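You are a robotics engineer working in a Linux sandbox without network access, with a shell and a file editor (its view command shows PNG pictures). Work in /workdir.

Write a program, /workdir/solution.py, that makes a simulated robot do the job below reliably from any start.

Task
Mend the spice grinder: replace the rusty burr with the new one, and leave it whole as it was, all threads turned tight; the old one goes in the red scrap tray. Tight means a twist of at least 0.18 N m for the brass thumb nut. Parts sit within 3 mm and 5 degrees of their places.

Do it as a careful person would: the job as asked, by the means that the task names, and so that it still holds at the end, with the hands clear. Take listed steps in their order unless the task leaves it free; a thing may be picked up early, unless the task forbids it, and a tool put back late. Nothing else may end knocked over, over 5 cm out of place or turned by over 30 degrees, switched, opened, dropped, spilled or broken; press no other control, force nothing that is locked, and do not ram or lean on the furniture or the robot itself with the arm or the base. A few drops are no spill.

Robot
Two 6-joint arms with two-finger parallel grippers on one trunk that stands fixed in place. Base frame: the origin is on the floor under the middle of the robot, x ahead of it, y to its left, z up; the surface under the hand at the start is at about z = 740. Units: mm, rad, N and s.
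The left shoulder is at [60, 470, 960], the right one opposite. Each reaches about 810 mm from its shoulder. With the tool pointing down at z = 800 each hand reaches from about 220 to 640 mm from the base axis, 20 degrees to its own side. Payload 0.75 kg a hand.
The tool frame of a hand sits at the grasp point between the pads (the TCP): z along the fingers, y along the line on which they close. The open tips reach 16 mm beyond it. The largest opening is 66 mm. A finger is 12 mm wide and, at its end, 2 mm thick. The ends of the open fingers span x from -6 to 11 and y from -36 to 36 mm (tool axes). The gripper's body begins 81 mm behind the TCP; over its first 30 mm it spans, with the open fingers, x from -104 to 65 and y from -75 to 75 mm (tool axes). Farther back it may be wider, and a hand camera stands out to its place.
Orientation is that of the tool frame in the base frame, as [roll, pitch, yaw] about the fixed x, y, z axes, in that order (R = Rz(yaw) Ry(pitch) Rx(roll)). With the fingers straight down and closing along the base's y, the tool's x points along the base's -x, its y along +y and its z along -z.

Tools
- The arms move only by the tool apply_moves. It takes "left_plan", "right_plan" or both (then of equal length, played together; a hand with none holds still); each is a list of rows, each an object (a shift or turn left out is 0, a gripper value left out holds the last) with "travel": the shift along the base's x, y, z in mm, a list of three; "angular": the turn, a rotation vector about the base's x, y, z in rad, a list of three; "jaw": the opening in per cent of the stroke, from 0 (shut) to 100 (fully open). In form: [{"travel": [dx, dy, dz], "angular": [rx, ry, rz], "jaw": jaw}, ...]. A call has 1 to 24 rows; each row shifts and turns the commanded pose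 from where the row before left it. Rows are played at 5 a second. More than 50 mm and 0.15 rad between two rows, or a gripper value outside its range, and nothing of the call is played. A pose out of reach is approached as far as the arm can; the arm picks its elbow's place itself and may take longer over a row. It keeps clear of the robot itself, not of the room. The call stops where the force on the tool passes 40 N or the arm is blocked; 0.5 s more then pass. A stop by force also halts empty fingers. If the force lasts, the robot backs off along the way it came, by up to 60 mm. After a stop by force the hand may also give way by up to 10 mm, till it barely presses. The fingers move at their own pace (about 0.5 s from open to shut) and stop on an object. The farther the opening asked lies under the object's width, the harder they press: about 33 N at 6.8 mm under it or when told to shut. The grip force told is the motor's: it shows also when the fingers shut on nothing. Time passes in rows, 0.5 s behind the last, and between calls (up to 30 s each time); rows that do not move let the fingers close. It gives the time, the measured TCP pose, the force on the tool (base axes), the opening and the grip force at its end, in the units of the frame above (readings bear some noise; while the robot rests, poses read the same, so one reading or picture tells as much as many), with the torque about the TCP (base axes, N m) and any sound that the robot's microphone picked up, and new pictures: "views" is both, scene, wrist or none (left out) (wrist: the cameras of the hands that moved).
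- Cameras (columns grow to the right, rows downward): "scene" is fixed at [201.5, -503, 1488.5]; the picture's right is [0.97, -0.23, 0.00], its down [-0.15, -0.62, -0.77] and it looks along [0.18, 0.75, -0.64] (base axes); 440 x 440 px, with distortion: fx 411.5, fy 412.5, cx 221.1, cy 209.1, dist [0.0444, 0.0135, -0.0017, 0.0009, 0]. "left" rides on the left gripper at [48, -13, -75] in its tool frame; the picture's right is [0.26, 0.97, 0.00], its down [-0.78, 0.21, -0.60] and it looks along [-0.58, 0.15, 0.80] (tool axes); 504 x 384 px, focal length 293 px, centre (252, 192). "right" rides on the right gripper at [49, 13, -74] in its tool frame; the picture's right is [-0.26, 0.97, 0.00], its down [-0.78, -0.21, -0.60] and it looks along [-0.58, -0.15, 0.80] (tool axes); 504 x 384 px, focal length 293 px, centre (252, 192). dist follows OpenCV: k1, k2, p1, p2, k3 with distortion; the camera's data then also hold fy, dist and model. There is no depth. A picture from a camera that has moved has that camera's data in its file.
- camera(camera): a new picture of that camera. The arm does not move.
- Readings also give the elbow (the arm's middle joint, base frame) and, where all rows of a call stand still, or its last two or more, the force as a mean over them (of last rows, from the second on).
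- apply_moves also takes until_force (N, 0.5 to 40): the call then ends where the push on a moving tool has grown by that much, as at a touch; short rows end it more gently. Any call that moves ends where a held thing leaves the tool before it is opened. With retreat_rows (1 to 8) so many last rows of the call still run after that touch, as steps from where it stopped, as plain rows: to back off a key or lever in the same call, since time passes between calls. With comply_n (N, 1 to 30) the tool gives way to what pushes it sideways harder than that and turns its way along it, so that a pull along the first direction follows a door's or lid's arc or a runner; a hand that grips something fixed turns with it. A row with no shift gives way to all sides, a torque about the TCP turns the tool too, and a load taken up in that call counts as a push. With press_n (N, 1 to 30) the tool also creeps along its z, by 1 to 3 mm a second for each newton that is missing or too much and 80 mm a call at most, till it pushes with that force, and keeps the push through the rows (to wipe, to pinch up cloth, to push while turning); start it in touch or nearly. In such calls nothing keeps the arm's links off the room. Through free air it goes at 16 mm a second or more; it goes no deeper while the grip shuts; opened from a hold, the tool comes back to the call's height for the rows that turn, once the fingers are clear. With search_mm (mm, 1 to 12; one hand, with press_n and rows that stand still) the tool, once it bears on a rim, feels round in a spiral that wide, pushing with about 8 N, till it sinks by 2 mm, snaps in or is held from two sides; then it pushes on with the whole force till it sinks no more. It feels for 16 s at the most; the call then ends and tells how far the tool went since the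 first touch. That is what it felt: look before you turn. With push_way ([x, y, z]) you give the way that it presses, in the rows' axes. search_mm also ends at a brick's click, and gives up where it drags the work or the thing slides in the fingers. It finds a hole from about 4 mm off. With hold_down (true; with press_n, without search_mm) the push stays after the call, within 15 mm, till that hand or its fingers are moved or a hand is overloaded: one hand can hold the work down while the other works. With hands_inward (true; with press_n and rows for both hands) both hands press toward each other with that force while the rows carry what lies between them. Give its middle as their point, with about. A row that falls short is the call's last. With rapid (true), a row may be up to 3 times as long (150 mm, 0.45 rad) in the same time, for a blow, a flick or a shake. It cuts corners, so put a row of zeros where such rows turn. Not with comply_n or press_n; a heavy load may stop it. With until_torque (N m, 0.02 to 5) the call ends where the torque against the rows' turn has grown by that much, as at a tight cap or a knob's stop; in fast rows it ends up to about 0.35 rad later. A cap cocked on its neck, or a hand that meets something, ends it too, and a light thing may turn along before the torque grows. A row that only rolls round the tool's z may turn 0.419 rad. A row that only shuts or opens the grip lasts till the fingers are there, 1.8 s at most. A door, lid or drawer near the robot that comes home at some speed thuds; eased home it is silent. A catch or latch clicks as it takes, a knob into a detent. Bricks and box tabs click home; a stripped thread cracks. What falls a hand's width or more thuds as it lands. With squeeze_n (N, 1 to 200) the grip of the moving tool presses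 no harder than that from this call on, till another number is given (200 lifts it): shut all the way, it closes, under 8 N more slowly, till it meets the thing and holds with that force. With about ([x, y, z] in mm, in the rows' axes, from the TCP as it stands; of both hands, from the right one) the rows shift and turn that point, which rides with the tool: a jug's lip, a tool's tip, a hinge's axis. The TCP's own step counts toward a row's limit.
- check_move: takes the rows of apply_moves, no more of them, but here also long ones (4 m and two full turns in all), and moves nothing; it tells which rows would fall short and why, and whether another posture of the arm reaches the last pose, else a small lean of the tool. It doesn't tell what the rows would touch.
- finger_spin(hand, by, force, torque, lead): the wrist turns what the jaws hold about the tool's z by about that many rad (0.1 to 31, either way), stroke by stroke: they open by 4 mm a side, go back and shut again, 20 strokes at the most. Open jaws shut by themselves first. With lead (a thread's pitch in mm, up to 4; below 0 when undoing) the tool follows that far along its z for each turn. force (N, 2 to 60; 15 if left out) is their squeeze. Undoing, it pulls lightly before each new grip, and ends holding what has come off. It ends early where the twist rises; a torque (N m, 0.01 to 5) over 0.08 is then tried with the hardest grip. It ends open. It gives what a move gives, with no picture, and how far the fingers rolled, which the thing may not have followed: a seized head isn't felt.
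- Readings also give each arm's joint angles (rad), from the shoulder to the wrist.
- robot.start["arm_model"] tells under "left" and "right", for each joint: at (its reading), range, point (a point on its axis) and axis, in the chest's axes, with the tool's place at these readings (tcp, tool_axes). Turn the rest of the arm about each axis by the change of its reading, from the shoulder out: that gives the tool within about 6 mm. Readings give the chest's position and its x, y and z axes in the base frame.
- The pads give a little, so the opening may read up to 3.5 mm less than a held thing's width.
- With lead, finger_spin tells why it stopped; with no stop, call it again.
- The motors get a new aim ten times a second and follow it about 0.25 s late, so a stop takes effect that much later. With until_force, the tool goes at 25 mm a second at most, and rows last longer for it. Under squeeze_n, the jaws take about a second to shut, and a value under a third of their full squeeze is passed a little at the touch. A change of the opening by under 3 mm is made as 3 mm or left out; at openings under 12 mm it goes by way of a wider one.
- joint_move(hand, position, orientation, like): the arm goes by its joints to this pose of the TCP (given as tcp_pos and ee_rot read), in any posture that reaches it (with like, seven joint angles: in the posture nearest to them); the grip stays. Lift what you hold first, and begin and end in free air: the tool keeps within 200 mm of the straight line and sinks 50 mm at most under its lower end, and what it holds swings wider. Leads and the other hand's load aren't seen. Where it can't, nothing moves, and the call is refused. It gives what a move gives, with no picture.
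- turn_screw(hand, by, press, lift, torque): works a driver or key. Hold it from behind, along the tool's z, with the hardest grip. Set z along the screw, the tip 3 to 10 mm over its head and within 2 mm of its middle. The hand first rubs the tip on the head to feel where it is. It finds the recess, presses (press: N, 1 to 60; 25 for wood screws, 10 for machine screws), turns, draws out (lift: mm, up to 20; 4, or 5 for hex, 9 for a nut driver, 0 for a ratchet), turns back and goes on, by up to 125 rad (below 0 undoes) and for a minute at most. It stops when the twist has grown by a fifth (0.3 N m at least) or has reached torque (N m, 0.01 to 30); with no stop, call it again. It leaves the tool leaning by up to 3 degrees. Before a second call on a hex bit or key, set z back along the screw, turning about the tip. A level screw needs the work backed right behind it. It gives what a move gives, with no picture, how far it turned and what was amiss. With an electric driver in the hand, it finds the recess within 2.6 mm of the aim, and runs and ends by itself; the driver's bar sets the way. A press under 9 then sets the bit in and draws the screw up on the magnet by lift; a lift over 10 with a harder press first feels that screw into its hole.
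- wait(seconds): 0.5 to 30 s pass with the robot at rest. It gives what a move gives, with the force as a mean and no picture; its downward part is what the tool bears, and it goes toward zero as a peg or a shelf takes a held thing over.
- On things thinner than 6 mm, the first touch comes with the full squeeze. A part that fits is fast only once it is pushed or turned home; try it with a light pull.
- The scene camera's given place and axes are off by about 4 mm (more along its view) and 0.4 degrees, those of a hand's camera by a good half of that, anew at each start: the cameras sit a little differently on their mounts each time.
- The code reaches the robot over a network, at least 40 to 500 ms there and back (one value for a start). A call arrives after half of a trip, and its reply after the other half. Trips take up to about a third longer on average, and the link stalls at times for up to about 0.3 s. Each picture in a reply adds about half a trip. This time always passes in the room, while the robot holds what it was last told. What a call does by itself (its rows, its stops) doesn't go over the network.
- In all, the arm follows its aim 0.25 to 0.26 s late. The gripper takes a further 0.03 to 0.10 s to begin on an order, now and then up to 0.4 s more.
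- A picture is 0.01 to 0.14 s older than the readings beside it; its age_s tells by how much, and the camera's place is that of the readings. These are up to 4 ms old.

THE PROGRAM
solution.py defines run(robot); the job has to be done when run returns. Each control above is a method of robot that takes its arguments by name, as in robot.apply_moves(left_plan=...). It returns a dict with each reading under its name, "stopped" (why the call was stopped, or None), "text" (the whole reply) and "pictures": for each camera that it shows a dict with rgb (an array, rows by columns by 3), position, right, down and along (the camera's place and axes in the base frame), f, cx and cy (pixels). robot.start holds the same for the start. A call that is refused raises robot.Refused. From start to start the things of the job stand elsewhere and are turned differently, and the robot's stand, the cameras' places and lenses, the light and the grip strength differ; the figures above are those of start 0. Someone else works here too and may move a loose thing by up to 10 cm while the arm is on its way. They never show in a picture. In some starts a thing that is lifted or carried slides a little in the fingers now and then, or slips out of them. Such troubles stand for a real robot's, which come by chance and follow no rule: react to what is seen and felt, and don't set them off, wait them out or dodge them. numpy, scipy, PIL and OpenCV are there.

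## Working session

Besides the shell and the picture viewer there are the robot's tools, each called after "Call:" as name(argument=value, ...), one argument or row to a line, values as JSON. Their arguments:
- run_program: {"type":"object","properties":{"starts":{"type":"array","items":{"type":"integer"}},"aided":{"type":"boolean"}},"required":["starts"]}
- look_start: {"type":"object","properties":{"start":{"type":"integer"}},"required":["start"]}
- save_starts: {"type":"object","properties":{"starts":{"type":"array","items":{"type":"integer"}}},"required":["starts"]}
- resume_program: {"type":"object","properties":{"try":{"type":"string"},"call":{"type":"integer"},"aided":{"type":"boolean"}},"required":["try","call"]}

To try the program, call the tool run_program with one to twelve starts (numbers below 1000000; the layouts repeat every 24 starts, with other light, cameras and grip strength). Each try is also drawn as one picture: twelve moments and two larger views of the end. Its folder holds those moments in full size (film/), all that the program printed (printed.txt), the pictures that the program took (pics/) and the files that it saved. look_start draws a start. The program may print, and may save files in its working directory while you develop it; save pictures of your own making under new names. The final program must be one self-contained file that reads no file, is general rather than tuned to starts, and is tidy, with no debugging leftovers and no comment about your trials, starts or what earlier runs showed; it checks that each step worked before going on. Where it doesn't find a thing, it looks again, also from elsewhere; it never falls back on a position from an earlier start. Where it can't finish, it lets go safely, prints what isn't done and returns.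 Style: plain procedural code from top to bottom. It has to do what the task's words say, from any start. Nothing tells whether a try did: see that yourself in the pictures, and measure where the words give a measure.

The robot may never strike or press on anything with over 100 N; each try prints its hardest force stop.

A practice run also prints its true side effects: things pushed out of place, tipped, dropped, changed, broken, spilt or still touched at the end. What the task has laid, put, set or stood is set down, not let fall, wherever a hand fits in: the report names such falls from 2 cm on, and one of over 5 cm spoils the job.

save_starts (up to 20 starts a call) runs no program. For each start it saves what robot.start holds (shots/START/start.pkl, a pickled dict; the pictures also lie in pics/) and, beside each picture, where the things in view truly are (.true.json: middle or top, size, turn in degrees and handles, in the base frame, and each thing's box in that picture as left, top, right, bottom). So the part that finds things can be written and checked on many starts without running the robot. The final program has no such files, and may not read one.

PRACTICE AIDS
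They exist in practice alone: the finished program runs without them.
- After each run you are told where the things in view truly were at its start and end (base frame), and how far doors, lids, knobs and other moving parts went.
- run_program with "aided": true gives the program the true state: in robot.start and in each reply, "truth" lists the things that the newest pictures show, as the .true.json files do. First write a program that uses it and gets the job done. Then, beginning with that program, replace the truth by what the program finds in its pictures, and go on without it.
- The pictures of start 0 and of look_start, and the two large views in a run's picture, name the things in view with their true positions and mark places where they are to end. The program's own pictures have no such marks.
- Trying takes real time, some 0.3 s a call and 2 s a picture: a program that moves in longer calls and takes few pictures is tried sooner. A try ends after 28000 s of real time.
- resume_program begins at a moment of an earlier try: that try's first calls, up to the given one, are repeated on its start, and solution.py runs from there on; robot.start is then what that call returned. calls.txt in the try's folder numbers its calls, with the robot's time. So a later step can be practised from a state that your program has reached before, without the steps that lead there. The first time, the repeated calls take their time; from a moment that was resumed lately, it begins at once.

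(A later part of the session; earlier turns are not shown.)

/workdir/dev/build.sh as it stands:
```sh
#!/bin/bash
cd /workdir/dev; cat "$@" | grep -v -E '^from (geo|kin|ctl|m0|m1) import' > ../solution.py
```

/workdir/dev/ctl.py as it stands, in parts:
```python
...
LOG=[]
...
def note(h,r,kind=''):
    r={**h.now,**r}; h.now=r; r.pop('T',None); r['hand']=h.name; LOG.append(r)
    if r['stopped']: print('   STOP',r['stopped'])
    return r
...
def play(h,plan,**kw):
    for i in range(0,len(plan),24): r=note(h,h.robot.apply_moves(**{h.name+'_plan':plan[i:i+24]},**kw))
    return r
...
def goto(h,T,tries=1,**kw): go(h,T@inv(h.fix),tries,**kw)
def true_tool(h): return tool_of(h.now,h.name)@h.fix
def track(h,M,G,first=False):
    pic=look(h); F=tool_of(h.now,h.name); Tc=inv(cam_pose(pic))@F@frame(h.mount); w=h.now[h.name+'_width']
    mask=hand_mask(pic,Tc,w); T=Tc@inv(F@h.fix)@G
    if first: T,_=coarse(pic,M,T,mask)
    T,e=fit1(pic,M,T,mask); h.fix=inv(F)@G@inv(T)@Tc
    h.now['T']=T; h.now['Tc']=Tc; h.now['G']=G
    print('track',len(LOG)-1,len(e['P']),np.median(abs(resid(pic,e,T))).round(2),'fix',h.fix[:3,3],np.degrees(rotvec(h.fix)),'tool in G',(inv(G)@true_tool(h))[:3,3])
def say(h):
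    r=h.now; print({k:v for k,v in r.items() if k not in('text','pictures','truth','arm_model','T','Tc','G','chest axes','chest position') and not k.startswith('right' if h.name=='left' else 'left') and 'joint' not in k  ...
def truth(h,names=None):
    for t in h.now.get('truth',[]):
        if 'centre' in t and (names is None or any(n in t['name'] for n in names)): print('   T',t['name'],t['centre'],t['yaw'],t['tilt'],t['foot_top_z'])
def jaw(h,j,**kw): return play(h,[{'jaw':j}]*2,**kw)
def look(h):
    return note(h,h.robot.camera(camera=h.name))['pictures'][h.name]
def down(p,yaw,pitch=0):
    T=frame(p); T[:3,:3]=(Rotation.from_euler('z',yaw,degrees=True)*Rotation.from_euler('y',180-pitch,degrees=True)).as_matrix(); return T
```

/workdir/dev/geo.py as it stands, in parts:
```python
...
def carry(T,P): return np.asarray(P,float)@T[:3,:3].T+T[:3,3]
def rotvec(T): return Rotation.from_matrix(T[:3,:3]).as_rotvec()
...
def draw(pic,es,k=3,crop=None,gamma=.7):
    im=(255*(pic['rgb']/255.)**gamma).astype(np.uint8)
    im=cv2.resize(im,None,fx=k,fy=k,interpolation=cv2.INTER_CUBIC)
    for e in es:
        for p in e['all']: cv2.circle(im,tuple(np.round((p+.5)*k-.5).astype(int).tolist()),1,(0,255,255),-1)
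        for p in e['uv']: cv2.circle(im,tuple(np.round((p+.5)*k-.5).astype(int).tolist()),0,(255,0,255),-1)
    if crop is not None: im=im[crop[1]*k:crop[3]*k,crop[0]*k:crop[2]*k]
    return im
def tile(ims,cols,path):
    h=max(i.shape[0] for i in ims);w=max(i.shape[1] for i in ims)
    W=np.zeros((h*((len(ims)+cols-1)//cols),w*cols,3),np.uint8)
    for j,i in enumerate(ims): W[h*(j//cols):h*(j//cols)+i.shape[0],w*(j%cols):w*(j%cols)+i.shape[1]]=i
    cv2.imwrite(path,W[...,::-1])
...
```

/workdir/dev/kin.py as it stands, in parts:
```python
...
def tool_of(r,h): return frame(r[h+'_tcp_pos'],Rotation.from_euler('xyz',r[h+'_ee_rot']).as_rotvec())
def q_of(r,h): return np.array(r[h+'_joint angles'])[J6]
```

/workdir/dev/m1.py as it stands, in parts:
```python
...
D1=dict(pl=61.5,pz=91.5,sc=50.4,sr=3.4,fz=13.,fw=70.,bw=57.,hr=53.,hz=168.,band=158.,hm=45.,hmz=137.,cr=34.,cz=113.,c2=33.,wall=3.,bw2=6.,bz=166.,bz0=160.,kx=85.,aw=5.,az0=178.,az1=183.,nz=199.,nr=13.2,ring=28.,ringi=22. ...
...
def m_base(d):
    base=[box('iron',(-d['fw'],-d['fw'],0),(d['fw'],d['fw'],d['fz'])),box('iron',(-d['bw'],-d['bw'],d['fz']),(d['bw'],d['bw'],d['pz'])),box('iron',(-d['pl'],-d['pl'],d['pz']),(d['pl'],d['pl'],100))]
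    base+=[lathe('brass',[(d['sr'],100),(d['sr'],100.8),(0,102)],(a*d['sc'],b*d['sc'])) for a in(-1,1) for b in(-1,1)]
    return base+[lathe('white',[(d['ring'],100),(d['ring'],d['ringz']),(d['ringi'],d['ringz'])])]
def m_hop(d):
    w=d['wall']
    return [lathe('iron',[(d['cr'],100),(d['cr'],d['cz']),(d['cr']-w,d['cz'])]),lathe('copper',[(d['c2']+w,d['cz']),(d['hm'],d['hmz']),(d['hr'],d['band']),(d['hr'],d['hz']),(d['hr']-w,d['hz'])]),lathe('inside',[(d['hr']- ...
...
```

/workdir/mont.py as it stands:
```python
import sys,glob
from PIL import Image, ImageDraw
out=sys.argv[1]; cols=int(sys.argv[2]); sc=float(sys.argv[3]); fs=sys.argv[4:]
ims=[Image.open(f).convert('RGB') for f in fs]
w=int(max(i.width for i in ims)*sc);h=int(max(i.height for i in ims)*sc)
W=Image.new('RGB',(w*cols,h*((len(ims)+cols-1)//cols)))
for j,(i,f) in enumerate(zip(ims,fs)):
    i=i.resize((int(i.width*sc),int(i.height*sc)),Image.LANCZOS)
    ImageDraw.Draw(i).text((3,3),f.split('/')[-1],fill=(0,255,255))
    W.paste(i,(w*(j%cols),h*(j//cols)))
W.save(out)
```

Call:
run_program(
  starts=[10],
  aided=true,
)

```text
start 10: the program ran to its end; ended at 221 s after 31 calls; force stops 0; side effects: none; picture: runs/009_start10/film.png
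truly, at the start (base frame, mm): spice grinder base middle [418.0, 193.0, 838.0], turned -111.0 degrees; new burr middle [399.0, 55.0, 758.0], turned -125.0 degrees; copper hopper middle [418.0, 193.0, 876.0], turned -111.0 degrees; grinder crank middle [402.0, 152.0, 933.0], turned -111.0 degrees; brass thumb nut middle [418.0, 193.0, 934.0], turned -111.0 degrees; rusty burr middle [418.0, 193.0, 858.0], turned -111.0 degrees; scrap top [520.0, -120.0, 744.0], turned -90.0 degrees; red scrap tray middle [520.0, -120.0, 755.0], turned -90.0 degrees
truly, at the end (base frame, mm): spice grinder base middle [418.0, 193.0, 838.0], turned -111.0 degrees; new burr middle [399.0, 55.0, 758.0], turned -125.0 degrees; copper hopper middle [418.0, 193.0, 876.0], turned -111.0 degrees; grinder crank middle [401.0, 150.0, 930.0], turned -110.0 degrees; brass thumb nut middle [418.0, 193.0, 940.0], turned 143.0 degrees; rusty burr middle [418.0, 193.0, 858.0], turned -111.0 degrees; leaflet middle [766.0, 173.0, 873.0], turned -80.0 degrees; red scrap tray middle [520.0, -120.0, 755.0], turned -90.0 degrees
[-1.2  0.4  0.6] 0.18240119843500974
track 3 403 0.29 fix [-0.1  1.5 -3.4] [-0.2  0.5 -3.9] tool in G [ -6.2 -47.3 285.3]
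track 7 389 0.35 fix [-0.5  0.6 -2.1] [-0.5  0.3 -4.4] tool in G [  1.2   3.1 242.3]
track 13 376 0.3 fix [-0.1  0.6 -1.8] [-0.3  0.2 -3.6] tool in G [ -0.5  -1.4 223.1]
track 20 342 0.35 fix [-0.6  0.5 -1.7] [-0.3  0.2 -3.9] tool in G [  0.6  -0.1 201.3]
t: 104.3
 s rolled: -12.008
strokes: 7
{'stopped': None, 't': 104.3, 'left_tcp_pos': [418.1, 192.1, 940.6], 'left_ee_rot': [3.138, 0.031, 2.074], 'left_wrist_force': [-0.5, 0.2, -0.9], 'left_moment': [0.01, -0.02, -0.01], 'left_width': 39.5, 'left_grip_force': 0.2, 'hand': 'left', 'taken': '', 'left_mean force': [0.2, -0.32, 0.19], 'fingers rolled': -12.008, 'strokes': 7}
   T spice grinder base [418.0, 193.0, 838.0] -111.0 0 [740.0, 936.0]
   T grinder crank [402.0, 150.0, 930.0] -110.0 5 [904.0, 956.0]
   T brass thumb nut [418.0, 193.0, 936.0] -147.0 0 [926.0, 947.0]
t: 158.2
 s rolled: -12.008
strokes: 5
{'stopped': None, 't': 158.2, 'left_tcp_pos': [417.2, 193.3, 942.9], 'left_ee_rot': [-3.129, -0.019, -1.669], 'left_wrist_force': [-1.4, 1.3, -0.1], 'left_moment': [-0.01, -0.01, 0.0], 'left_width': 39.5, 'left_grip_force': 0.0, 'hand': 'left', 'taken': '', 'left_mean force': [-0.85, 0.57, 0.07], 'fingers rolled': -12.008, 'strokes': 5}
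   T spice grinder base [418.0, 193.0, 838.0] -111.0 0 [740.0, 936.0]
   T grinder crank [402.0, 150.0, 930.0] -110.0 6 [903.0, 956.0]
   T brass thumb nut [418.0, 193.0, 938.0] 178.0 0 [928.0, 949.0]
t: 220.8
 s rolled: -12.008
strokes: 5
{'stopped': None, 't': 220.8, 'left_tcp_pos': [416.3, 193.2, 941.6], 'left_ee_rot': [-3.128, -0.002, -2.278], 'left_wrist_force': [-1.5, 0.5, -0.4], 'left_moment': [-0.02, 0.0, 0.0], 'left_width': 39.5, 'left_grip_force': 0.0, 'hand': 'left', 'taken': '', 'left_mean force': [-0.77, 0.91, -0.12], 'fingers rolled': -12.008, 'strokes': 5}
   T spice grinder base [418.0, 193.0, 838.0] -111.0 0 [740.0, 936.0]
   T grinder crank [401.0, 150.0, 930.0] -110.0 9 [901.0, 959.0]
   T brass thumb nut [418.0, 193.0, 940.0] 143.0 0 [930.0, 951.0]
```

```bash
cd /workdir/dev; tail -3 ../runs/009_start10/calls.txt; cp ../runs/009_start10/state.pkl state.pkl; cat >> ctl.py <<'E'
def resume(robot,path='/workdir/dev/state.pkl'):
    s=pickle.load(open(path,'rb')); print([k for k in robot.start if 'left' not in k and 'right' not in k])
    h=NS(robot=robot,name='left',now=robot.start,slack=np.zeros(6),**s); LOG.append(robot.start)
    return h
def done(h):
    pickle.dump(LOG,open('log.pkl','wb')); pickle.dump(dict(fix=h.fix,mount=h.mount,kin=h.kin,G=h.G),open('state.pkl','wb'))
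def brief(r): print('  ',{k:v for k,v in r.items() if k not in('text','pictures','truth','arm_model','T','Tc','G','chest axes','chest position') and not k.startswith('right') and 'joint' not in k and 'elbow' not in k})
E
cat > x4.py <<'E'
def run(robot):
    h=resume(robot)
    for k in range(4):
        r=robot.finger_spin(hand='left',by=-14,force=20,lead=-1.0); brief(r); note(h,r)
        look(h); truth(h,['nut','crank'])
        if h.now['left_grip_force']>3: break
    play(h,[{'travel':[0,0,5]}]*5); look(h); truth(h,['nut','crank']); say(h)
    done(h)
E
./build.sh geo.py kin.py m1.py ctl.py x4.py
```

```text
29 158.3 s camera
30 220.8 s finger_spin
31 220.9 s camera
```

Call:
resume_program(
  try="runs/009_start10",
  call=30,
  aided=true,
)

```text
start 10: the program ran to its end; ended at 538 s after 10 calls; force stops 0; side effects: none; picture: runs/010_start10/film.png
truly, at the start (base frame, mm): spice grinder base middle [418.0, 193.0, 838.0], turned -111.0 degrees; new burr middle [399.0, 55.0, 758.0], turned -125.0 degrees; copper hopper middle [418.0, 193.0, 876.0], turned -111.0 degrees; grinder crank middle [402.0, 152.0, 933.0], turned -111.0 degrees; brass thumb nut middle [418.0, 193.0, 934.0], turned -111.0 degrees; rusty burr middle [418.0, 193.0, 858.0], turned -111.0 degrees; scrap top [520.0, -120.0, 744.0], turned -90.0 degrees; red scrap tray middle [520.0, -120.0, 755.0], turned -90.0 degrees
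truly, at the end (base frame, mm): spice grinder base middle [418.0, 193.0, 838.0], turned -111.0 degrees; new burr middle [399.0, 55.0, 758.0], turned -125.0 degrees; copper hopper middle [418.0, 193.0, 876.0], turned -111.0 degrees; grinder crank middle [401.0, 150.0, 930.0], turned -111.0 degrees; brass thumb nut middle [417.0, 193.0, 940.0], turned 62.0 degrees; rusty burr middle [418.0, 192.0, 858.0], turned -111.0 degrees; leaflet middle [766.0, 173.0, 873.0], turned -80.0 degrees; red scrap tray middle [520.0, -120.0, 755.0], turned -90.0 degrees
['stopped', 'text', 't', 'chest position', 'chest axes', 'fingers rolled', 'strokes', 'truth', 'pictures', 'arm_model']
   {'stopped': None, 't': 293.7, 'left_tcp_pos': [412.0, 193.0, 942.2], 'left_ee_rot': [-3.14, -0.003, -3.068], 'left_wrist_force': [-0.3, 0.6, -0.9], 'left_mean force': [-0.6, 0.24, -0.86], 'left_moment': [-0.01, 0.0, -0.03], 'left_width': 39.8, 'left_grip_force': 0.0, 'fingers rolled': -11.816, 'strokes': 6}
   T grinder crank [401.0, 149.0, 930.0] -111.0 9 [901.0, 960.0]
   T brass thumb nut [417.0, 193.0, 940.0] 63.0 0 [930.0, 951.0]
   {'stopped': None, 't': 357.7, 'left_tcp_pos': [417.2, 192.0, 944.6], 'left_ee_rot': [-3.131, -0.007, -1.159], 'left_wrist_force': [0.0, 0.1, 0.2], 'left_mean force': [-0.11, 0.28, -0.14], 'left_moment': [-0.05, -0.01, 0.0], 'left_width': 39.2, 'left_grip_force': 0.1, 'fingers rolled': -11.362, 'strokes': 7}
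   T grinder crank [401.0, 150.0, 930.0] -111.0 9 [901.0, 960.0]
   T brass thumb nut [418.0, 192.0, 940.0] -40.0 0 [930.0, 951.0]
   {'stopped': None, 't': 466.6, 'left_tcp_pos': [421.5, 194.2, 947.6], 'left_ee_rot': [3.131, 0.002, -3.133], 'left_wrist_force': [-1.0, 0.4, -0.1], 'left_mean force': [-0.36, 0.41, -0.95], 'left_moment': [0.01, 0.0, 0.01], 'left_width': 64.0, 'left_grip_force': 0.1, 'fingers rolled': -13.998, 'strokes': 9}
   T grinder crank [401.0, 150.0, 930.0] -110.0 9 [900.0, 960.0]
   T brass thumb nut [417.0, 193.0, 940.0] -20.0 0 [930.0, 951.0]
   {'stopped': None, 't': 536.4, 'left_tcp_pos': [416.3, 191.3, 949.8], 'left_ee_rot': [-3.131, 0.012, -1.733], 'left_wrist_force': [-0.4, -0.2, 0.6], 'left_mean force': [0.25, -0.13, -0.3], 'left_moment': [-0.02, -0.01, -0.01], 'left_width': 42.2, 'left_grip_force': 0.0, 'fingers rolled': -13.998, 'strokes': 6}
   T grinder crank [401.0, 150.0, 930.0] -111.0 8 [901.0, 958.0]
   T brass thumb nut [417.0, 193.0, 940.0] 62.0 0 [930.0, 951.0]
   T grinder crank [401.0, 150.0, 930.0] -111.0 8 [901.0, 958.0]
   T brass thumb nut [417.0, 193.0, 940.0] 62.0 0 [930.0, 951.0]
{'stopped': None, 't': 538.2, 'left_tcp_pos': [413.9, 192.9, 965.0], 'left_ee_rot': [3.13, 0.024, -1.733], 'left_wrist_force': [-0.2, -0.1, -0.2], 'left_mean force': [0.25, -0.13, -0.3], 'left_moment': [-0.02, -0.01, 0.0], 'left_width': 42.2, 'left_grip_force': 0.1, 'fingers rolled': -13.998, 'strokes': 6, 'hand': 'left', 'taken': ''}
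```

```bash
ls /workdir/runs
```

```text
002_start1
004_start0
005_start10
006_start10
007_start10
008_start10
008_start3
009_start10
010_start10
```

```bash
cd /workdir; python3 - <<'E'
import pickle
L=pickle.load(open('runs/010_start10/log.pkl','rb'))
for r in L[1:9:2]:
    print([l for l in r['text'].split('\n') if not l.startswith('right') and not l.startswith('chest')])
E
cat runs/010_start10/calls.txt | tail -12; ls runs/009_start10/pics/*.png runs/010_start10/pics/*.png; python3 mont.py pics/m.png 3 1 $(ls runs/009_start10/pics/*left.png | sed -n '5p;6p;8p') $(ls runs/010_start10/pics/*left.png | tail -4 | sed -n '1p;2p;4p')
```

```text
['t: 293.7', 'left_tcp_pos: [412.0, 193.0, 942.2]', 'left_ee_rot: [-3.14, -0.003, -3.068]', 'left_wrist_force: [-0.3, 0.6, -0.9]', 'left_mean force: [-0.6, 0.24, -0.86]', 'left_moment: [-0.01, 0.0, -0.03]', 'left_width: 39.8', 'left_grip_force: 0.0', 'left_joint angles: [0.665, 0.351, 0.0, 1.489, 0.005, 1.304, 0.737]', 'left_elbow: [184.9, 372.2, 1221.1]', 'fingers rolled: -11.816', 'strokes: 6']
['t: 357.7', 'left_tcp_pos: [417.2, 192.0, 944.6]', 'left_ee_rot: [-3.131, -0.007, -1.159]', 'left_wrist_force: [0.0, 0.1, 0.2]', 'left_mean force: [-0.11, 0.28, -0.14]', 'left_moment: [-0.05, -0.01, 0.0]', 'left_width: 39.2', 'left_grip_force: 0.1', 'left_joint angles: [0.663, 0.356, 0.0, 1.471, -0.005, 1.304, 2.648]', 'left_elbow: [186.1, 371.1, 1219.9]', 'fingers rolled: -11.362', 'strokes: 7']
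['t: 466.6', 'left_tcp_pos: [421.5, 194.2, 947.6]', 'left_ee_rot: [3.131, 0.002, -3.133]', 'left_wrist_force: [-1.0, 0.4, -0.1]', 'left_mean force: [-0.36, 0.41, -0.95]', 'left_moment: [0.01, 0.0, 0.01]', 'left_width: 64.0', 'left_grip_force: 0.1', 'left_joint angles: [0.656, 0.372, 0.0, 1.436, -0.009, 1.34, 0.667]', 'left_elbow: [189.9, 369.9, 1218.2]', 'fingers rolled: -13.998', 'strokes: 9']
['t: 536.4', 'left_tcp_pos: [416.3, 191.3, 949.8]', 'left_ee_rot: [-3.131, 0.012, -1.733]', 'left_wrist_force: [-0.4, -0.2, 0.6]', 'left_mean force: [0.25, -0.13, -0.3]', 'left_moment: [-0.02, -0.01, -0.01]', 'left_width: 42.2', 'left_grip_force: 0.0', 'left_joint angles: [0.67, 0.356, 0.0, 1.454, -0.016, 1.328, 2.082]', 'left_elbow: [186.0, 370.0, 1220.1]', 'fingers rolled: -13.998', 'strokes: 6']
29 158.3 s camera
30 220.8 s finger_spin
31 293.7 s finger_spin
32 293.9 s camera
33 357.7 s finger_spin
34 357.8 s camera
35 466.6 s finger_spin
36 466.7 s camera
37 536.4 s finger_spin
38 536.5 s camera
39 538.2 s apply_moves
40 538.3 s camera
runs/009_start10/pics/000_left.png
runs/009_start10/pics/000_right.png
runs/009_start10/pics/000_scene.png
runs/009_start10/pics/004_left.png
runs/009_start10/pics/008_left.png
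runs/009_start10/pics/015_left.png
runs/009_start10/pics/024_left.png
runs/009_start10/pics/033_left.png
runs/009_start10/pics/036_left.png
runs/009_start10/pics/039_left.png
runs/010_start10/pics/042_left.png
runs/010_start10/pics/045_left.png
runs/010_start10/pics/048_left.png
runs/010_start10/pics/051_left.png
runs/010_start10/pics/053_left.png
```

View /workdir/pics/m.png

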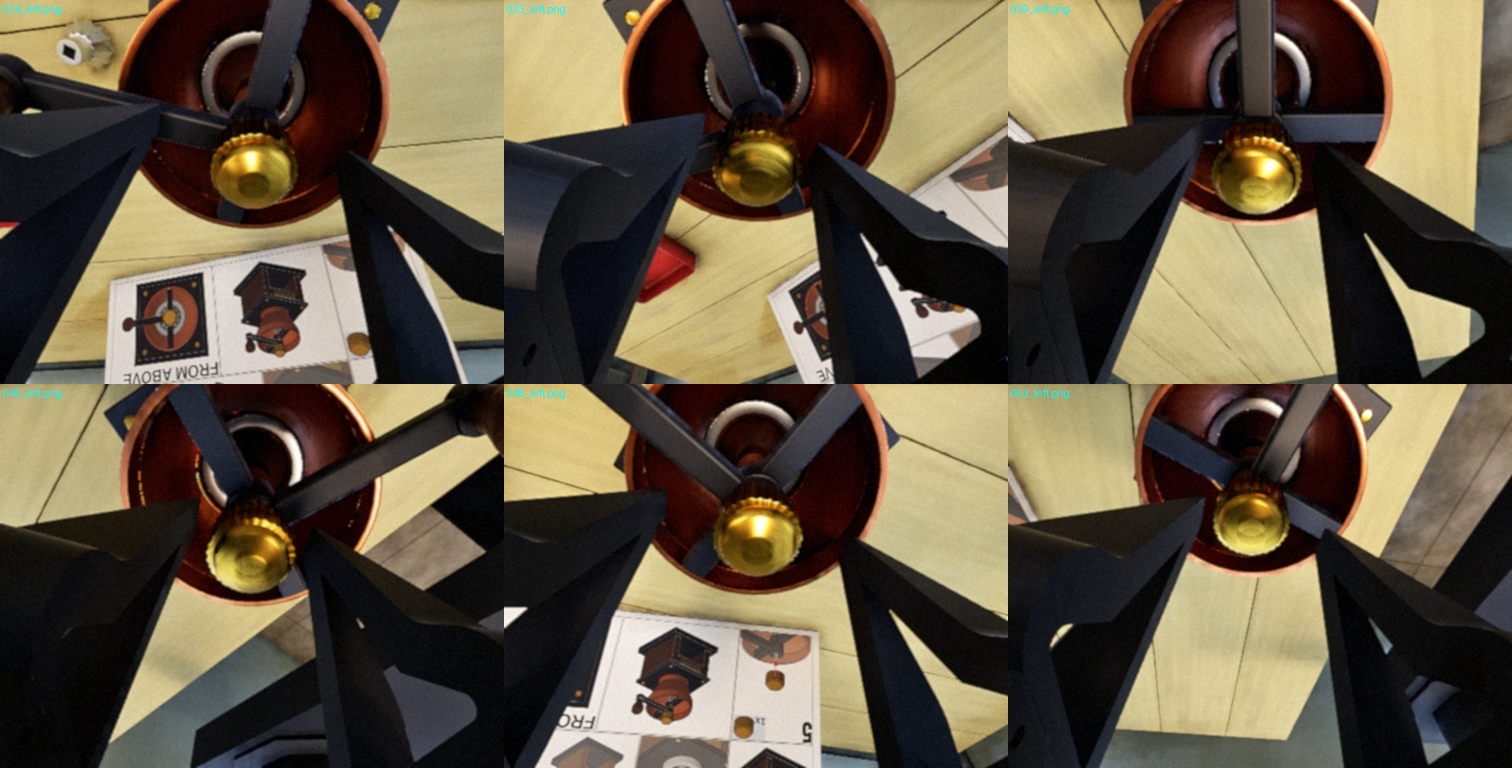

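```bash
cd /workdir/dev; cat > x5.py <<'E'
import time
def run(robot):
    h=resume(robot); G=h.G; gx,gy=G[:2,3]; gyaw=np.degrees(rotvec(G)[2]); t0=time.time()
    B=m_base(D1); H=m_hop(D1)
    def mark(s): print('==',s,'call',len(LOG)-1,'t',h.now['t'],'real',round(time.time()-t0),'w',h.now['left_width'],'F',h.now['left_wrist_force'],h.now['left_grip_force'],'tool',true_tool(h)[:3,3])
    def put(x,y,z,yaw,high):
        goto(h,down([x,y,high],yaw)); goto(h,down([x,y,z+12],yaw),3); goto(h,down([x,y,z-2],yaw),1,step=3); mark('down')
        jaw(h,80); goto(h,down([x,y,z+35],yaw),2); look(h); goto(h,down([x,y,high],yaw))
    goto(h,down([gx,gy,947],60),4); track(h,B+H,G); goto(h,down([gx,gy,947],60),4)
    jaw(h,0); mark('nut grip')
    play(h,[{'angular':[0,0,0.2]}]*5); play(h,[{'travel':[0,0,4]}]*8); look(h); truth(h,['nut','crank']); mark('nut up')
    track(h,B+H,G)
    put(330,340,757,0,985); truth(h,['nut'])
    c=carry(G,[27,0,0])
    goto(h,down([c[0],c[1],985],gyaw),2); track(h,B+H,G); jaw(h,55)
    goto(h,down([c[0],c[1],950],gyaw),3); track(h,B+H,G)
    goto(h,down([c[0],c[1],926],gyaw),5,step=8); track(h,B+H,G); jaw(h,0); look(h); mark('crank grip'); truth(h,['crank'])
    goto(h,down([c[0],c[1],965],gyaw),1,step=4); track(h,B+H,G); mark('crank up'); truth(h,['crank','hopper','base'])
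    put(400,400,757,-30,990); truth(h,['crank'])
    yaw=gyaw+90
    goto(h,down([gx,gy,985],yaw),2); track(h,B+H,G)
    goto(h,down([gx-50,gy+20,950],yaw,35),1); track(h,B+H,G)
    goto(h,down([gx,gy,965],yaw),3); track(h,B+H,G); jaw(h,65)
    goto(h,down([gx,gy,914],yaw),6,step=8); track(h,B+H,G); jaw(h,0); look(h); mark('hopper grip')
    goto(h,down([gx,gy,950],yaw),1,step=4); look(h); mark('hopper up'); truth(h,['hopper','base','rusty'])
    goto(h,down([gx,gy,1025],yaw),3,step=8); look(h); mark('hopper up'); truth(h,['hopper','base','rusty'])
    put(540,370,814,-20,1025); truth(h,['hopper'])
    done(h)
    for yaw,pitch,dist in [(-21,0,200),(24,0,200),(-21,30,190),(-66,20,190),(-21,50,190),(-21,-15,200)]:
        T=down([0,0,0],yaw,pitch); v=np.array([-0.58,0.15,0.80])-0.3*np.array([-0.78,0.21,-0.60]); v/=np.linalg.norm(v)
        T[:3,3]=np.array([gx,gy,875])-T[:3,:3]@(v*dist+[48,-13,-75]); goto(h,T); track(h,B,G)
    mark('end'); done(h)
E
./build.sh geo.py kin.py m1.py ctl.py x5.py
```

```text
(no output)
```

Call:
resume_program(
  try="runs/009_start10",
  call=30,
  aided=true,
)

```text
start 10: the program ran to its end; ended at 337 s after 93 calls; force stops 9, the hardest at 73 N; side effects: none; picture: runs/011_start10/film.png
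truly, at the start (base frame, mm): spice grinder base middle [418.0, 193.0, 838.0], turned -111.0 degrees; new burr middle [399.0, 55.0, 758.0], turned -125.0 degrees; copper hopper middle [418.0, 193.0, 876.0], turned -111.0 degrees; grinder crank middle [402.0, 152.0, 933.0], turned -111.0 degrees; brass thumb nut middle [418.0, 193.0, 934.0], turned -111.0 degrees; rusty burr middle [418.0, 193.0, 858.0], turned -111.0 degrees; scrap top [520.0, -120.0, 744.0], turned -90.0 degrees; red scrap tray middle [520.0, -120.0, 755.0], turned -90.0 degrees
truly, at the end (base frame, mm): spice grinder base middle [318.0, 276.0, 838.0], turned 158.0 degrees; new burr middle [399.0, 55.0, 758.0], turned -125.0 degrees; copper hopper middle [318.0, 276.0, 876.0], turned 124.0 degrees; rusty burr middle [317.0, 276.0, 858.0], turned 158.0 degrees; scrap top [520.0, -120.0, 744.0], turned -90.0 degrees; leaflet middle [766.0, 173.0, 873.0], turned -80.0 degrees; red scrap tray middle [520.0, -120.0, 755.0], turned -90.0 degrees
0.1 tool [414.4 395.2 864.1]
   STOP stopped in row 3 (left hand): the force on the tool passed its limit at 67 N (the readings are from after the stop); the commanded pose is now the measured one
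   T grinder crank [275.0, 294.0, 930.0] 157.0 9 [901.0, 960.0]
track 49 49 0.6 fix [-4.1 26.  16. ] [ 17.1  16.9 -13.5] tool in G [  3.   -7.5 245.8]
track 51 66 0.98 fix [-1.7 23.8 13.2] [ 16.2  14.6 -16. ] tool in G [  2.2 -54.2 209.2]
track 55 37 0.41 fix [ 9.7 16.  29.5] [ 10.2   0.9 -13.6] tool in G [  0.9  -7.7 204.5]
track 63 18 0.2 fix [ 6.  14.9 30.5] [  8.    3.9 -15. ] tool in G [  0.3   2.8 170.6]
== hopper grip call 65 t 303.0 real 81 w 0.0 F [0.4, 0.0, -0.1] 25.6 tool [419.3 193.  910.8]
== hopper up call 67 t 306.0 real 83 w 0.0 F [0.7, -0.7, -0.8] 25.9 tool [416.9 191.6 946.2]
   T spice grinder base [318.0, 276.0, 838.0] 158.0 0 [740.0, 936.0]
   T copper hopper [318.0, 276.0, 876.0] 124.0 0 [840.0, 912.0]
   T rusty burr [317.0, 276.0, 858.0] 158.0 0 [840.0, 876.0]
== hopper up call 71 t 311.2 real 86 w 0.0 F [2.0, -2.1, 1.5] 25.7 tool [ 419.4  192.7 1025.3]
   T spice grinder base [318.0, 276.0, 838.0] 158.0 0 [740.0, 936.0]
   T copper hopper [318.0, 276.0, 876.0] 124.0 0 [840.0, 912.0]
   T rusty burr [317.0, 276.0, 858.0] 158.0 0 [840.0, 876.0]
== down call 76 t 318.8 real 90 w 0.0 F [-0.2, 1.1, 1.7] 25.8 tool [545.  368.8 815.1]
   T copper hopper [318.0, 276.0, 876.0] 124.0 0 [840.0, 912.0]
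  return _methods._mean(a, axis=axis, dtype=dtype,
  ret = ret.dtype.type(ret / rcount)
track 83 0 nan fix [ 53.7 -32.5 157.5] [-40.1 -56.  -15.9] tool in G [ 18.7 -61.4 114.4]
track 85 30 0.58 fix [ 50.5 -21.7 160.6] [-36.6 -58.6 -14.7] tool in G [ 14.5 -15.7 238.4]
track 87 34 0.41 fix [ 23.  -30.7 146.1] [-40.4 -47.2 -23.3] tool in G [ 11.5   4.7 232.5]
track 89 34 0.29 fix [  3.9 -42.5 143.1] [-43.9 -41.6 -29.1] tool in G [ 14.7  24.9 229.3]
track 91 18 0.61 fix [-13.4  -2.9 173.7] [-56.6 -43.9 -13.2] tool in G [  4.1 -52.4 152.3]
track 93 58 0.72 fix [-43.5  -3.2 185. ] [-73.6 -35.8 -28.7] tool in G [ 29.6 -31.6 157.5]
== end call 93 t 337.2 real 103 w 52.8 F [-3.4, 1.0, -1.7] 0.0 tool [377.9 176.7 897.5]
```

```bash
cd /workdir; head -c 3000 runs/011*/printed.txt
```

```text
['stopped', 'text', 't', 'chest position', 'chest axes', 'fingers rolled', 'strokes', 'truth', 'pictures', 'arm_model']
track 5 241 0.25 fix [-0.9  0.4 -1.7] [ 0.1 -0.1 -3.1] tool in G [  0.9  -0.3 206.5]
== nut grip call 10 t 231.6 real 7 w 25.5 F [0.0, -1.6, -0.3] 32.8 tool [417.4 192.5 946.1]
   T grinder crank [387.0, 158.0, 931.0] -118.0 9 [902.0, 961.0]
   T brass thumb nut [409.0, 198.0, 941.0] -152.0 1 [931.0, 952.0]
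== nut up call 13 t 235.5 real 15 w 25.2 F [-4.2, 2.5, -29.3] 33.2 tool [408.5 197.7 952.7]
track 14 108 0.52 fix [-7.5  5.6 -7.6] [ 5.7  9.6 -7.2] tool in G [ -1.8 -18.5 219.2]
   STOP stopped in row 15 (left hand): the held thing left the tool; the commanded pose is now the measured one
   STOP stopped in row 6 (left hand): the force on the tool passed its limit at 60 N (the readings are from after the stop); the commanded pose is now the measured one
   STOP stopped in row 9 (left hand): the force on the tool passed its limit at 47 N (the readings are from after the stop); the commanded pose is now the measured one
   STOP stopped in row 10 (left hand): the force on the tool passed its limit at 42 N (the readings are from after the stop); the commanded pose is now the measured one
   STOP stopped in row 10 (left hand): the force on the tool passed its limit at 47 N (the readings are from after the stop); the commanded pose is now the measured one
== down call 19 t 248.6 real 37 w 0.0 F [-0.9, 0.1, 4.3] 23.4 tool [362.4 309.5 934.8]
   STOP stopped in row 4 (left hand): the force on the tool passed its limit at 61 N (the readings are from after the stop); the commanded pose is now the measured one
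   T brass thumb nut [318.0, 276.0, 940.0] 147.0 0 [930.0, 951.0]
track 26 25 0.53 fix [-8.4 15.3 11. ] [13.  12.3 -5.3] tool in G [ 32.1  14.4 225.4]
track 31 21 0.2 fix [-11.5  21.8  12.2] [15.6 17.1 -4.8] tool in G [ 32.5   2.6 210.3]
track 34 23 0.68 fix [-9.8 26.   9.9] [16.6 16.  -7.6] tool in G [ 25.    4.2 188.7]
== crank grip call 36 t 267.1 real 52 w 0.0 F [1.9, -1.0, -0.3] 23.9 tool [412.8 168.4 929.1]
   T grinder crank [275.0, 293.0, 930.0] 158.0 9 [900.0, 960.0]
track 38 24 0.46 fix [-10.3  29.7  20. ] [ 16.6  20.2 -13.3] tool in G [ 27.1   3.  211. ]
== crank up call 38 t 269.7 real 53 w 0.0 F [-0.3, 1.1, -1.6] 24.5 tool [411.1 166.6 951. ]
   T spice grinder base [318.0, 276.0, 838.0] 158.0 0 [740.0, 936.0]
   T copper hopper [319.0, 275.0, 876.0] 132.0 0 [840.0, 912.0]
   T grinder crank [275.0, 293.0, 930.0] 158.0 9 [900.0, 960.0]
   STOP stopped in row 8 (left hand): the force on the tool passed its limit at 73 N (the readings are from after the stop); the commanded pose is now the measured one
   STOP stopped in row 6 (left hand): the force on the tool passed its limit at 58 N (the readings are from after the stop); the commanded pose is now the measured one
   STOP stopped in row 5 (left hand): the force on the tool passed its limit at 57 N (the readings are from after the stop); the commanded pose is now the 
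```

```bash
cd /workdir/dev; sed -n 20,27p ../runs/009_start10/calls.txt; python3 - <<'E'
s=open('x5.py').read()
a=s.index("    goto(h,down([gx,gy,947],60),4)"); b=s.index("    track(h,B+H,G)\n    put(330")
s=s[:a]+'''    def roll(a):
        n=int(np.ceil(abs(a)/.41)); z=tool_of(h.now,'left')[:3,2]
        return [{'angular':list(z*a/n)}]*n
    z=942.
    for k in range(12):
        play(h,[{'jaw':60}]+roll(q_of(h.now,'left')[5]+2.6))
        T=true_tool(h); yaw=np.degrees(np.arctan2(-T[1,0],-T[0,0]))
        if k<2: track(h,B+H,G)
        goto(h,down([gx,gy,z],yaw),4,tol=1.); 
        play(h,[{'jaw':0}]); z0=h.now['left_tcp_pos'][2]; mark('grip')
        pull=7 if k>4 else 0
        play(h,[{'travel':[0,0,pull]}]+roll(-5.2)); mark('rolled'); print(h.now['left_moment'],h.now['left_joint angles'])
        if k<1: track(h,B+H,G)
        truth(h,['nut']); z+=.8
        if h.now['left_tcp_pos'][2]-z0>3.5: break
        if pull: play(h,[{'travel':[0,0,-pull]}])
    else: return done(h)
    play(h,[{'travel':[0,0,4]}]*2); mark('nut up')
    if h.now['left_wrist_force'][2]<-4: return done(h)
    play(h,[{'travel':[0,0,6]}]*4); look(h); truth(h,['nut','crank']); mark('nut up')
'''+s[b:]
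s=s.replace("def mark(s): print(","def mark(s):\n        assert not h.now['stopped'], done(h)\n        print(")
open('x5.py','w').write(s)
E
./build.sh geo.py kin.py m1.py ctl.py x5.py
```

```text
20 22.2 s camera
21 23.6 s apply_moves
22 24.8 s apply_moves
23 26.0 s apply_moves
24 27.2 s apply_moves
25 28.4 s apply_moves
26 104.3 s finger_spin
27 104.4 s camera
```

Call:
resume_program(
  try="runs/009_start10",
  call=25,
  aided=true,
)

```text
start 10: the program ran to its end; ended at 232 s after 142 calls; force stops 1, the hardest at 47 N; side effects: none; picture: runs/012_start10/film.png
truly, at the start (base frame, mm): spice grinder base middle [418.0, 193.0, 838.0], turned -111.0 degrees; new burr middle [399.0, 55.0, 758.0], turned -125.0 degrees; copper hopper middle [418.0, 193.0, 876.0], turned -111.0 degrees; grinder crank middle [402.0, 152.0, 933.0], turned -111.0 degrees; brass thumb nut middle [418.0, 193.0, 934.0], turned -111.0 degrees; rusty burr middle [418.0, 193.0, 858.0], turned -111.0 degrees; scrap top [520.0, -120.0, 744.0], turned -90.0 degrees; red scrap tray middle [520.0, -120.0, 755.0], turned -90.0 degrees
truly, at the end (base frame, mm): spice grinder base middle [416.0, 196.0, 838.0], turned -108.0 degrees; new burr middle [399.0, 55.0, 758.0], turned -125.0 degrees; copper hopper middle [540.0, 372.0, 776.0], turned -108.0 degrees; grinder crank middle [416.0, 391.0, 761.0], turned -28.0 degrees; brass thumb nut middle [332.0, 339.0, 750.0], turned -43.0 degrees; rusty burr middle [416.0, 195.0, 858.0], turned -108.0 degrees; leaflet middle [766.0, 173.0, 873.0], turned -80.0 degrees; red scrap tray middle [520.0, -120.0, 755.0], turned -90.0 degrees
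5.5]
== crank grip call 87 t 162.9 real 142 w 11.2 F [0.8, -0.6, 3.1] 32.9 tool [408.1 167.4 925. ]
   T grinder crank [401.0, 153.0, 930.0] -109.0 6 [903.0, 957.0]
track 89 149 0.3 fix [-1.7  2.3 -1.2] [ 0.4  0.4 -1.3] tool in G [ 25.9  -3.6 207.8]
== crank up call 89 t 165.7 real 148 w 11.2 F [-0.2, 0.1, -2.4] 33.1 tool [405.4 170.1 947.8]
   T spice grinder base [416.0, 196.0, 838.0] -108.0 0 [740.0, 936.0]
   T copper hopper [416.0, 196.0, 876.0] -108.0 0 [840.0, 912.0]
   T grinder crank [399.0, 155.0, 953.0] -109.0 7 [925.0, 982.0]
== down call 94 t 174.4 real 157 w 11.2 F [-2.3, 1.2, 4.2] 33.3 tool [404.3 400.3 758.7]
   T grinder crank [416.0, 391.0, 761.0] -28.0 0 [740.0, 782.0]
track 102 304 0.27 fix [-3.4 -2.4 -2.2] [-0.6  0.2 -1.3] tool in G [  5.5   5.2 250.1]
track 104 220 0.47 fix [-3.6  0.9 -0.5] [ 1.4  0.6 -1.4] tool in G [ -4.5 -54.4 206.5]
track 108 304 0.34 fix [-3.3 -2.3 -2. ] [-0.6  0.3 -1.6] tool in G [  3.   -0.4 227. ]
track 112 266 0.48 fix [-3.5 -2.4 -2.1] [-0.5  0.5 -1.6] tool in G [  0.6   0.7 174.1]
== hopper grip call 114 t 195.6 real 174 w 20.0 F [-0.1, -0.6, 3.1] 33.2 tool [418.4 193.2 913.4]
== hopper up call 116 t 198.4 real 180 w 20.0 F [5.7, -6.4, -6.7] 32.5 tool [417.6 192.5 930.4]
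   T spice grinder base [416.0, 196.0, 838.0] -108.0 0 [740.0, 936.0]
   T copper hopper [415.0, 196.0, 893.0] -109.0 1 [856.0, 930.0]
   T rusty burr [416.0, 195.0, 858.0] -108.0 0 [840.0, 876.0]
== hopper up call 120 t 204.0 real 188 w 20.0 F [2.6, -2.8, -2.0] 33.1 tool [ 419.5  193.3 1027.2]
   T spice grinder base [416.0, 196.0, 838.0] -108.0 0 [740.0, 936.0]
   T copper hopper [418.0, 197.0, 990.0] -109.0 0 [953.0, 1026.0]
   T rusty burr [416.0, 195.0, 858.0] -108.0 0 [840.0, 876.0]
== down call 125 t 212.4 real 196 w 20.0 F [-2.3, -0.1, -1.6] 33.3 tool [541.1 369.  814.8]
   T copper hopper [540.0, 372.0, 776.0] -108.0 0 [740.0, 812.0]
track 132 237 0.24 fix [-0.2 -0.1 -2.7] [ 0.  -0.7 -1.1] tool in G [ -0.6 -20.3 257.6]
track 134 269 0.28 fix [ 1.2 -1.9 -2.3] [-0.2 -0.9 -1.3] tool in G [ 15.6 -13.8 252.5]
track 136 207 0.26 fix [-0.8  0.6 -1.9] [ 1.  -0.7 -1.4] tool in G [  1.  -59.6 217.6]
track 138 229 0.43 fix [ 0.6  2.7 -1.7] [ 0.7 -1.1 -1.5] tool in G [-33.7 -42.4 226.8]
track 140 177 0.3 fix [-0.7  1.3 -2. ] [ 2.1 -1.  -2.2] tool in G [  3.7 -81.3 196.9]
track 142 278 0.16 fix [-1.1 -2.5 -2.2] [-1.4 -0.3 -1.6] tool in G [  6.8   8.9 241.3]
== end call 142 t 231.9 real 210 w 53.0 F [-3.3, 2.5, -0.4] 0.1 tool [423.9 183.5 981.3]
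```

```bash
cd /workdir; head -c 5000 runs/012*/printed.txt
```

```text
['stopped', 'text', 't', 'chest position', 'chest axes', 'truth', 'pictures', 'arm_model']
track 2 241 0.37 fix [-0.5 -0.7 -2. ] [ 0.3  0.5 -3.8] tool in G [ -3.9  -1.2 210.2]
== grip call 6 t 35.1 real 5 w 27.0 F [3.9, -1.9, 0.3] 33.1 tool [417.5 193.6 941.4]
== rolled call 7 t 38.5 real 12 w 27.2 F [3.6, -1.1, 1.1] 33.1 tool [418.8 192.9 943. ]
[0.03, 0.06, -0.03] [0.648, 0.382, 0.0, 1.443, 0.026, 1.337, 2.599]
track 8 212 0.27 fix [-1.2 -0.4 -1.8] [ 0.1  0.2 -3.8] tool in G [ -0.5   0.1 202.8]
   T brass thumb nut [418.0, 193.0, 935.0] -173.0 0 [925.0, 946.0]
track 10 226 0.38 fix [-0.2 -0.9 -2.1] [ 0.1  0.2 -4. ] tool in G [  0.6  -0.4 202.1]
== grip call 15 t 48.8 real 21 w 25.5 F [2.6, -2.2, -0.4] 32.9 tool [418.7 193.7 942.8]
== rolled call 16 t 52.2 real 28 w 25.5 F [0.8, -1.2, 0.6] 33.6 tool [419.8 191.8 944.4]
[0.01, -0.12, -0.07] [0.644, 0.386, 0.0, 1.433, 0.038, 1.346, 2.602]
   T brass thumb nut [418.0, 193.0, 936.0] 118.0 0 [926.0, 947.0]
== grip call 22 t 61.7 real 35 w 27.0 F [0.3, 0.2, -0.1] 32.9 tool [415.  193.6 943.3]
== rolled call 23 t 65.1 real 42 w 27.0 F [-0.9, 1.7, 3.5] 32.8 tool [417.7 195.3 944.5]
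[0.07, 0.04, -0.04] [0.641, 0.375, 0.0, 1.449, 0.037, 1.342, 2.625]
   T brass thumb nut [418.0, 193.0, 937.0] 57.0 0 [926.0, 947.0]
== grip call 29 t 74.4 real 49 w 26.5 F [-1.7, 1.2, 0.2] 32.4 tool [416.2 193.6 944.7]
== rolled call 30 t 77.8 real 55 w 25.2 F [1.7, -0.4, 3.8] 32.9 tool [419.2 193.1 946.1]
[0.02, 0.0, -0.04] [0.646, 0.375, 0.0, 1.443, 0.033, 1.339, 2.62]
   T brass thumb nut [418.0, 193.0, 938.0] -17.0 0 [927.0, 948.0]
== grip call 36 t 87.3 real 62 w 27.0 F [-0.5, 0.7, 0.1] 33.2 tool [415.9 193.5 946.4]
== rolled call 37 t 90.7 real 68 w 27.0 F [-1.5, 1.1, 3.4] 32.7 tool [418.4 194.4 947.6]
[0.03, 0.03, -0.09] [0.644, 0.377, 0.0, 1.436, 0.031, 1.354, 2.627]
   T brass thumb nut [418.0, 193.0, 939.0] -77.0 0 [928.0, 949.0]
== grip call 43 t 100.2 real 75 w 26.8 F [0.2, -0.3, 0.4] 32.6 tool [415.9 193.6 945.9]
== rolled call 44 t 103.6 real 81 w 25.5 F [-5.2, 3.0, 0.5] 32.8 tool [416.4 198.9 949. ]
[0.13, 0.1, -0.08] [0.639, 0.374, 0.0, 1.436, 0.03, 1.375, 2.613]
   T brass thumb nut [416.0, 196.0, 939.0] -152.0 0 [929.0, 950.0]
== grip call 51 t 114.2 real 90 w 26.0 F [-2.5, 2.7, 0.0] 32.8 tool [419.4 196.1 951.3]
== rolled call 52 t 117.7 real 97 w 25.5 F [0.2, 2.0, 2.8] 32.6 tool [419.  192.7 953.7]
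[0.04, 0.17, -0.05] [0.649, 0.379, 0.0, 1.414, 0.026, 1.377, 2.609]
   T brass thumb nut [416.0, 196.0, 940.0] 155.0 0 [930.0, 951.0]
== grip call 59 t 128.0 real 106 w 25.0 F [0.5, -0.8, -0.6] 33.0 tool [418.1 196.6 948.1]
== rolled call 60 t 131.4 real 111 w 25.0 F [3.1, -2.8, -0.6] 33.7 tool [418.6 192.7 953.5]
[-0.01, -0.04, -0.02] [0.648, 0.375, 0.0, 1.419, 0.03, 1.372, 2.608]
   T brass thumb nut [417.0, 194.0, 945.0] 72.0 5 [933.0, 957.0]
== nut up call 61 t 132.4 real 113 w 25.0 F [1.3, -1.1, -1.1] 33.2 tool [416.3 194.9 956.6]
   T grinder crank [402.0, 152.0, 930.0] -108.0 7 [903.0, 957.0]
   T brass thumb nut [415.0, 195.0, 973.0] 73.0 5 [961.0, 985.0]
== nut up call 63 t 133.9 real 116 w 25.0 F [-0.8, -0.6, -2.2] 32.9 tool [416.3 194.5 980.4]
track 64 227 0.28 fix [ 2.7 -0.1 -1.9] [ 0.3 -0.3 -1.5] tool in G [  1.8  -0.6 240.1]
== down call 69 t 144.2 real 127 w 25.2 F [-8.6, 4.8, 20.2] 33.3 tool [327.6 340.1 758.8]
   STOP stopped in row 1 (left hand): the force on the tool passed its limit at 47 N (the readings are from after the stop); the commanded pose is now the measured one
   T brass thumb nut [332.0, 339.0, 750.0] -43.0 0 [740.0, 761.0]
track 77 168 0.18 fix [-3.6  1.1 -1.6] [ 0.1  0.8 -0.8] tool in G [ 35.8   5.1 241.5]
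track 82 175 0.36 fix [-2.1  2.1 -1.6] [ 0.4  0.3 -1.3] tool in G [ 25.3  -0.8 208.1]
track 85 162 0.58 fix [-2.2  2.3 -1.6] [ 0.6  0.4 -1.1] tool in G [ 27.2  -0.  185.5]
== crank grip call 87 t 162.9 real 142 w 11.2 F [0.8, -0.6, 3.1] 32.9 tool [408.1 167.4 925. ]
   T grinder crank [401.0, 153.0, 930.0] -109.0 6 [903.0, 957.0]
track 89 149 0.3 fix [-1.7  2.3 -1.2] [ 0.4  0.4 -1.3] tool in G [ 25.9  -3.6 207.8]
== crank up call 89 t 165.7 real 148 w 11.2 F [-0.2, 0.1, -2.4] 33.1 tool [405.4 170.1 947.8]
   T spice grinder base [416.0, 196.0, 838.0] -108.0 0 [740.0, 936.0]
   T copper hopper [416.0, 196.0, 876.0] -108.0 0 [840.0, 912.0]
   T grinder crank [399.0, 155.0, 953.0] -109.0 7 [925.0, 982.0]
== down call 94 t 174.4 real 157 w 11.2 F [-2.3, 1.2, 4.2] 33.3 tool [404.3 400.3 758.7]
   T grinder crank [416.0, 391.0, 761.0] -28.0 0 [740.0, 782.0]
track 102 304 0.27 fix [-3.4 -2.4 -2.2] [-0.6  0.2 -1.3] tool in G [  5.5   5.2 250.1]
track 104 220 0.47 fix [-3.6  0.9 -0.5] [ 1.4  0.6 -1.4] tool in G [ -4.5 -54.4 206.5]
track 108 304 0.34 fix [-3.3 -2.3 -2. ] [-0.6  0.3 -1.6] tool in G [  3.   -0.4 227. ]
track 112 266 0.48 fix [-3.5 -2.4 -2.1] [-0.5  0.5 -1.6] tool in G [  0.6   0.7 174.1]
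== hopper grip call 114 t 195.6 real 174 w 20.0 F [-0.1, -0.6, 3.1] 33.2 tool [418.4 193.2 913.4]
== hopper up call 116 t 198.4 real 180 w 20.0 F
```

```bash
cd /workdir; python3 - <<'E'
import pickle,sys
sys.path.insert(0,'dev')
from geo import *
L=pickle.load(open('runs/012_start10/log.pkl','rb'))
I=[i for i,r in enumerate(L) if 'left' in r['pictures'] and (i==0 or r['pictures'] is not L[i-1]['pictures'])]; print(I)
def g(i,crop,k):
    im=draw(L[i]['pictures']['left'],[],k,crop,.75).copy(); cv2.putText(im,str(i),(5,20),0,.7,(0,255,255),2); return im
tile([g(i,(130,0,390,250),2) for i in (132,136,140,142,104,108)],3,'pics/m.png')
tile([g(i,(60,0,450,260),1) for i in (63,73,85,87,89,98,114,116,120,129,138,134)],4,'pics/m1.png')
E
```

```text
[2, 8, 10, 63, 64, 73, 77, 82, 85, 87, 89, 98, 102, 104, 108, 112, 114, 116, 120, 129, 132, 134, 136, 138, 140, 142]
```

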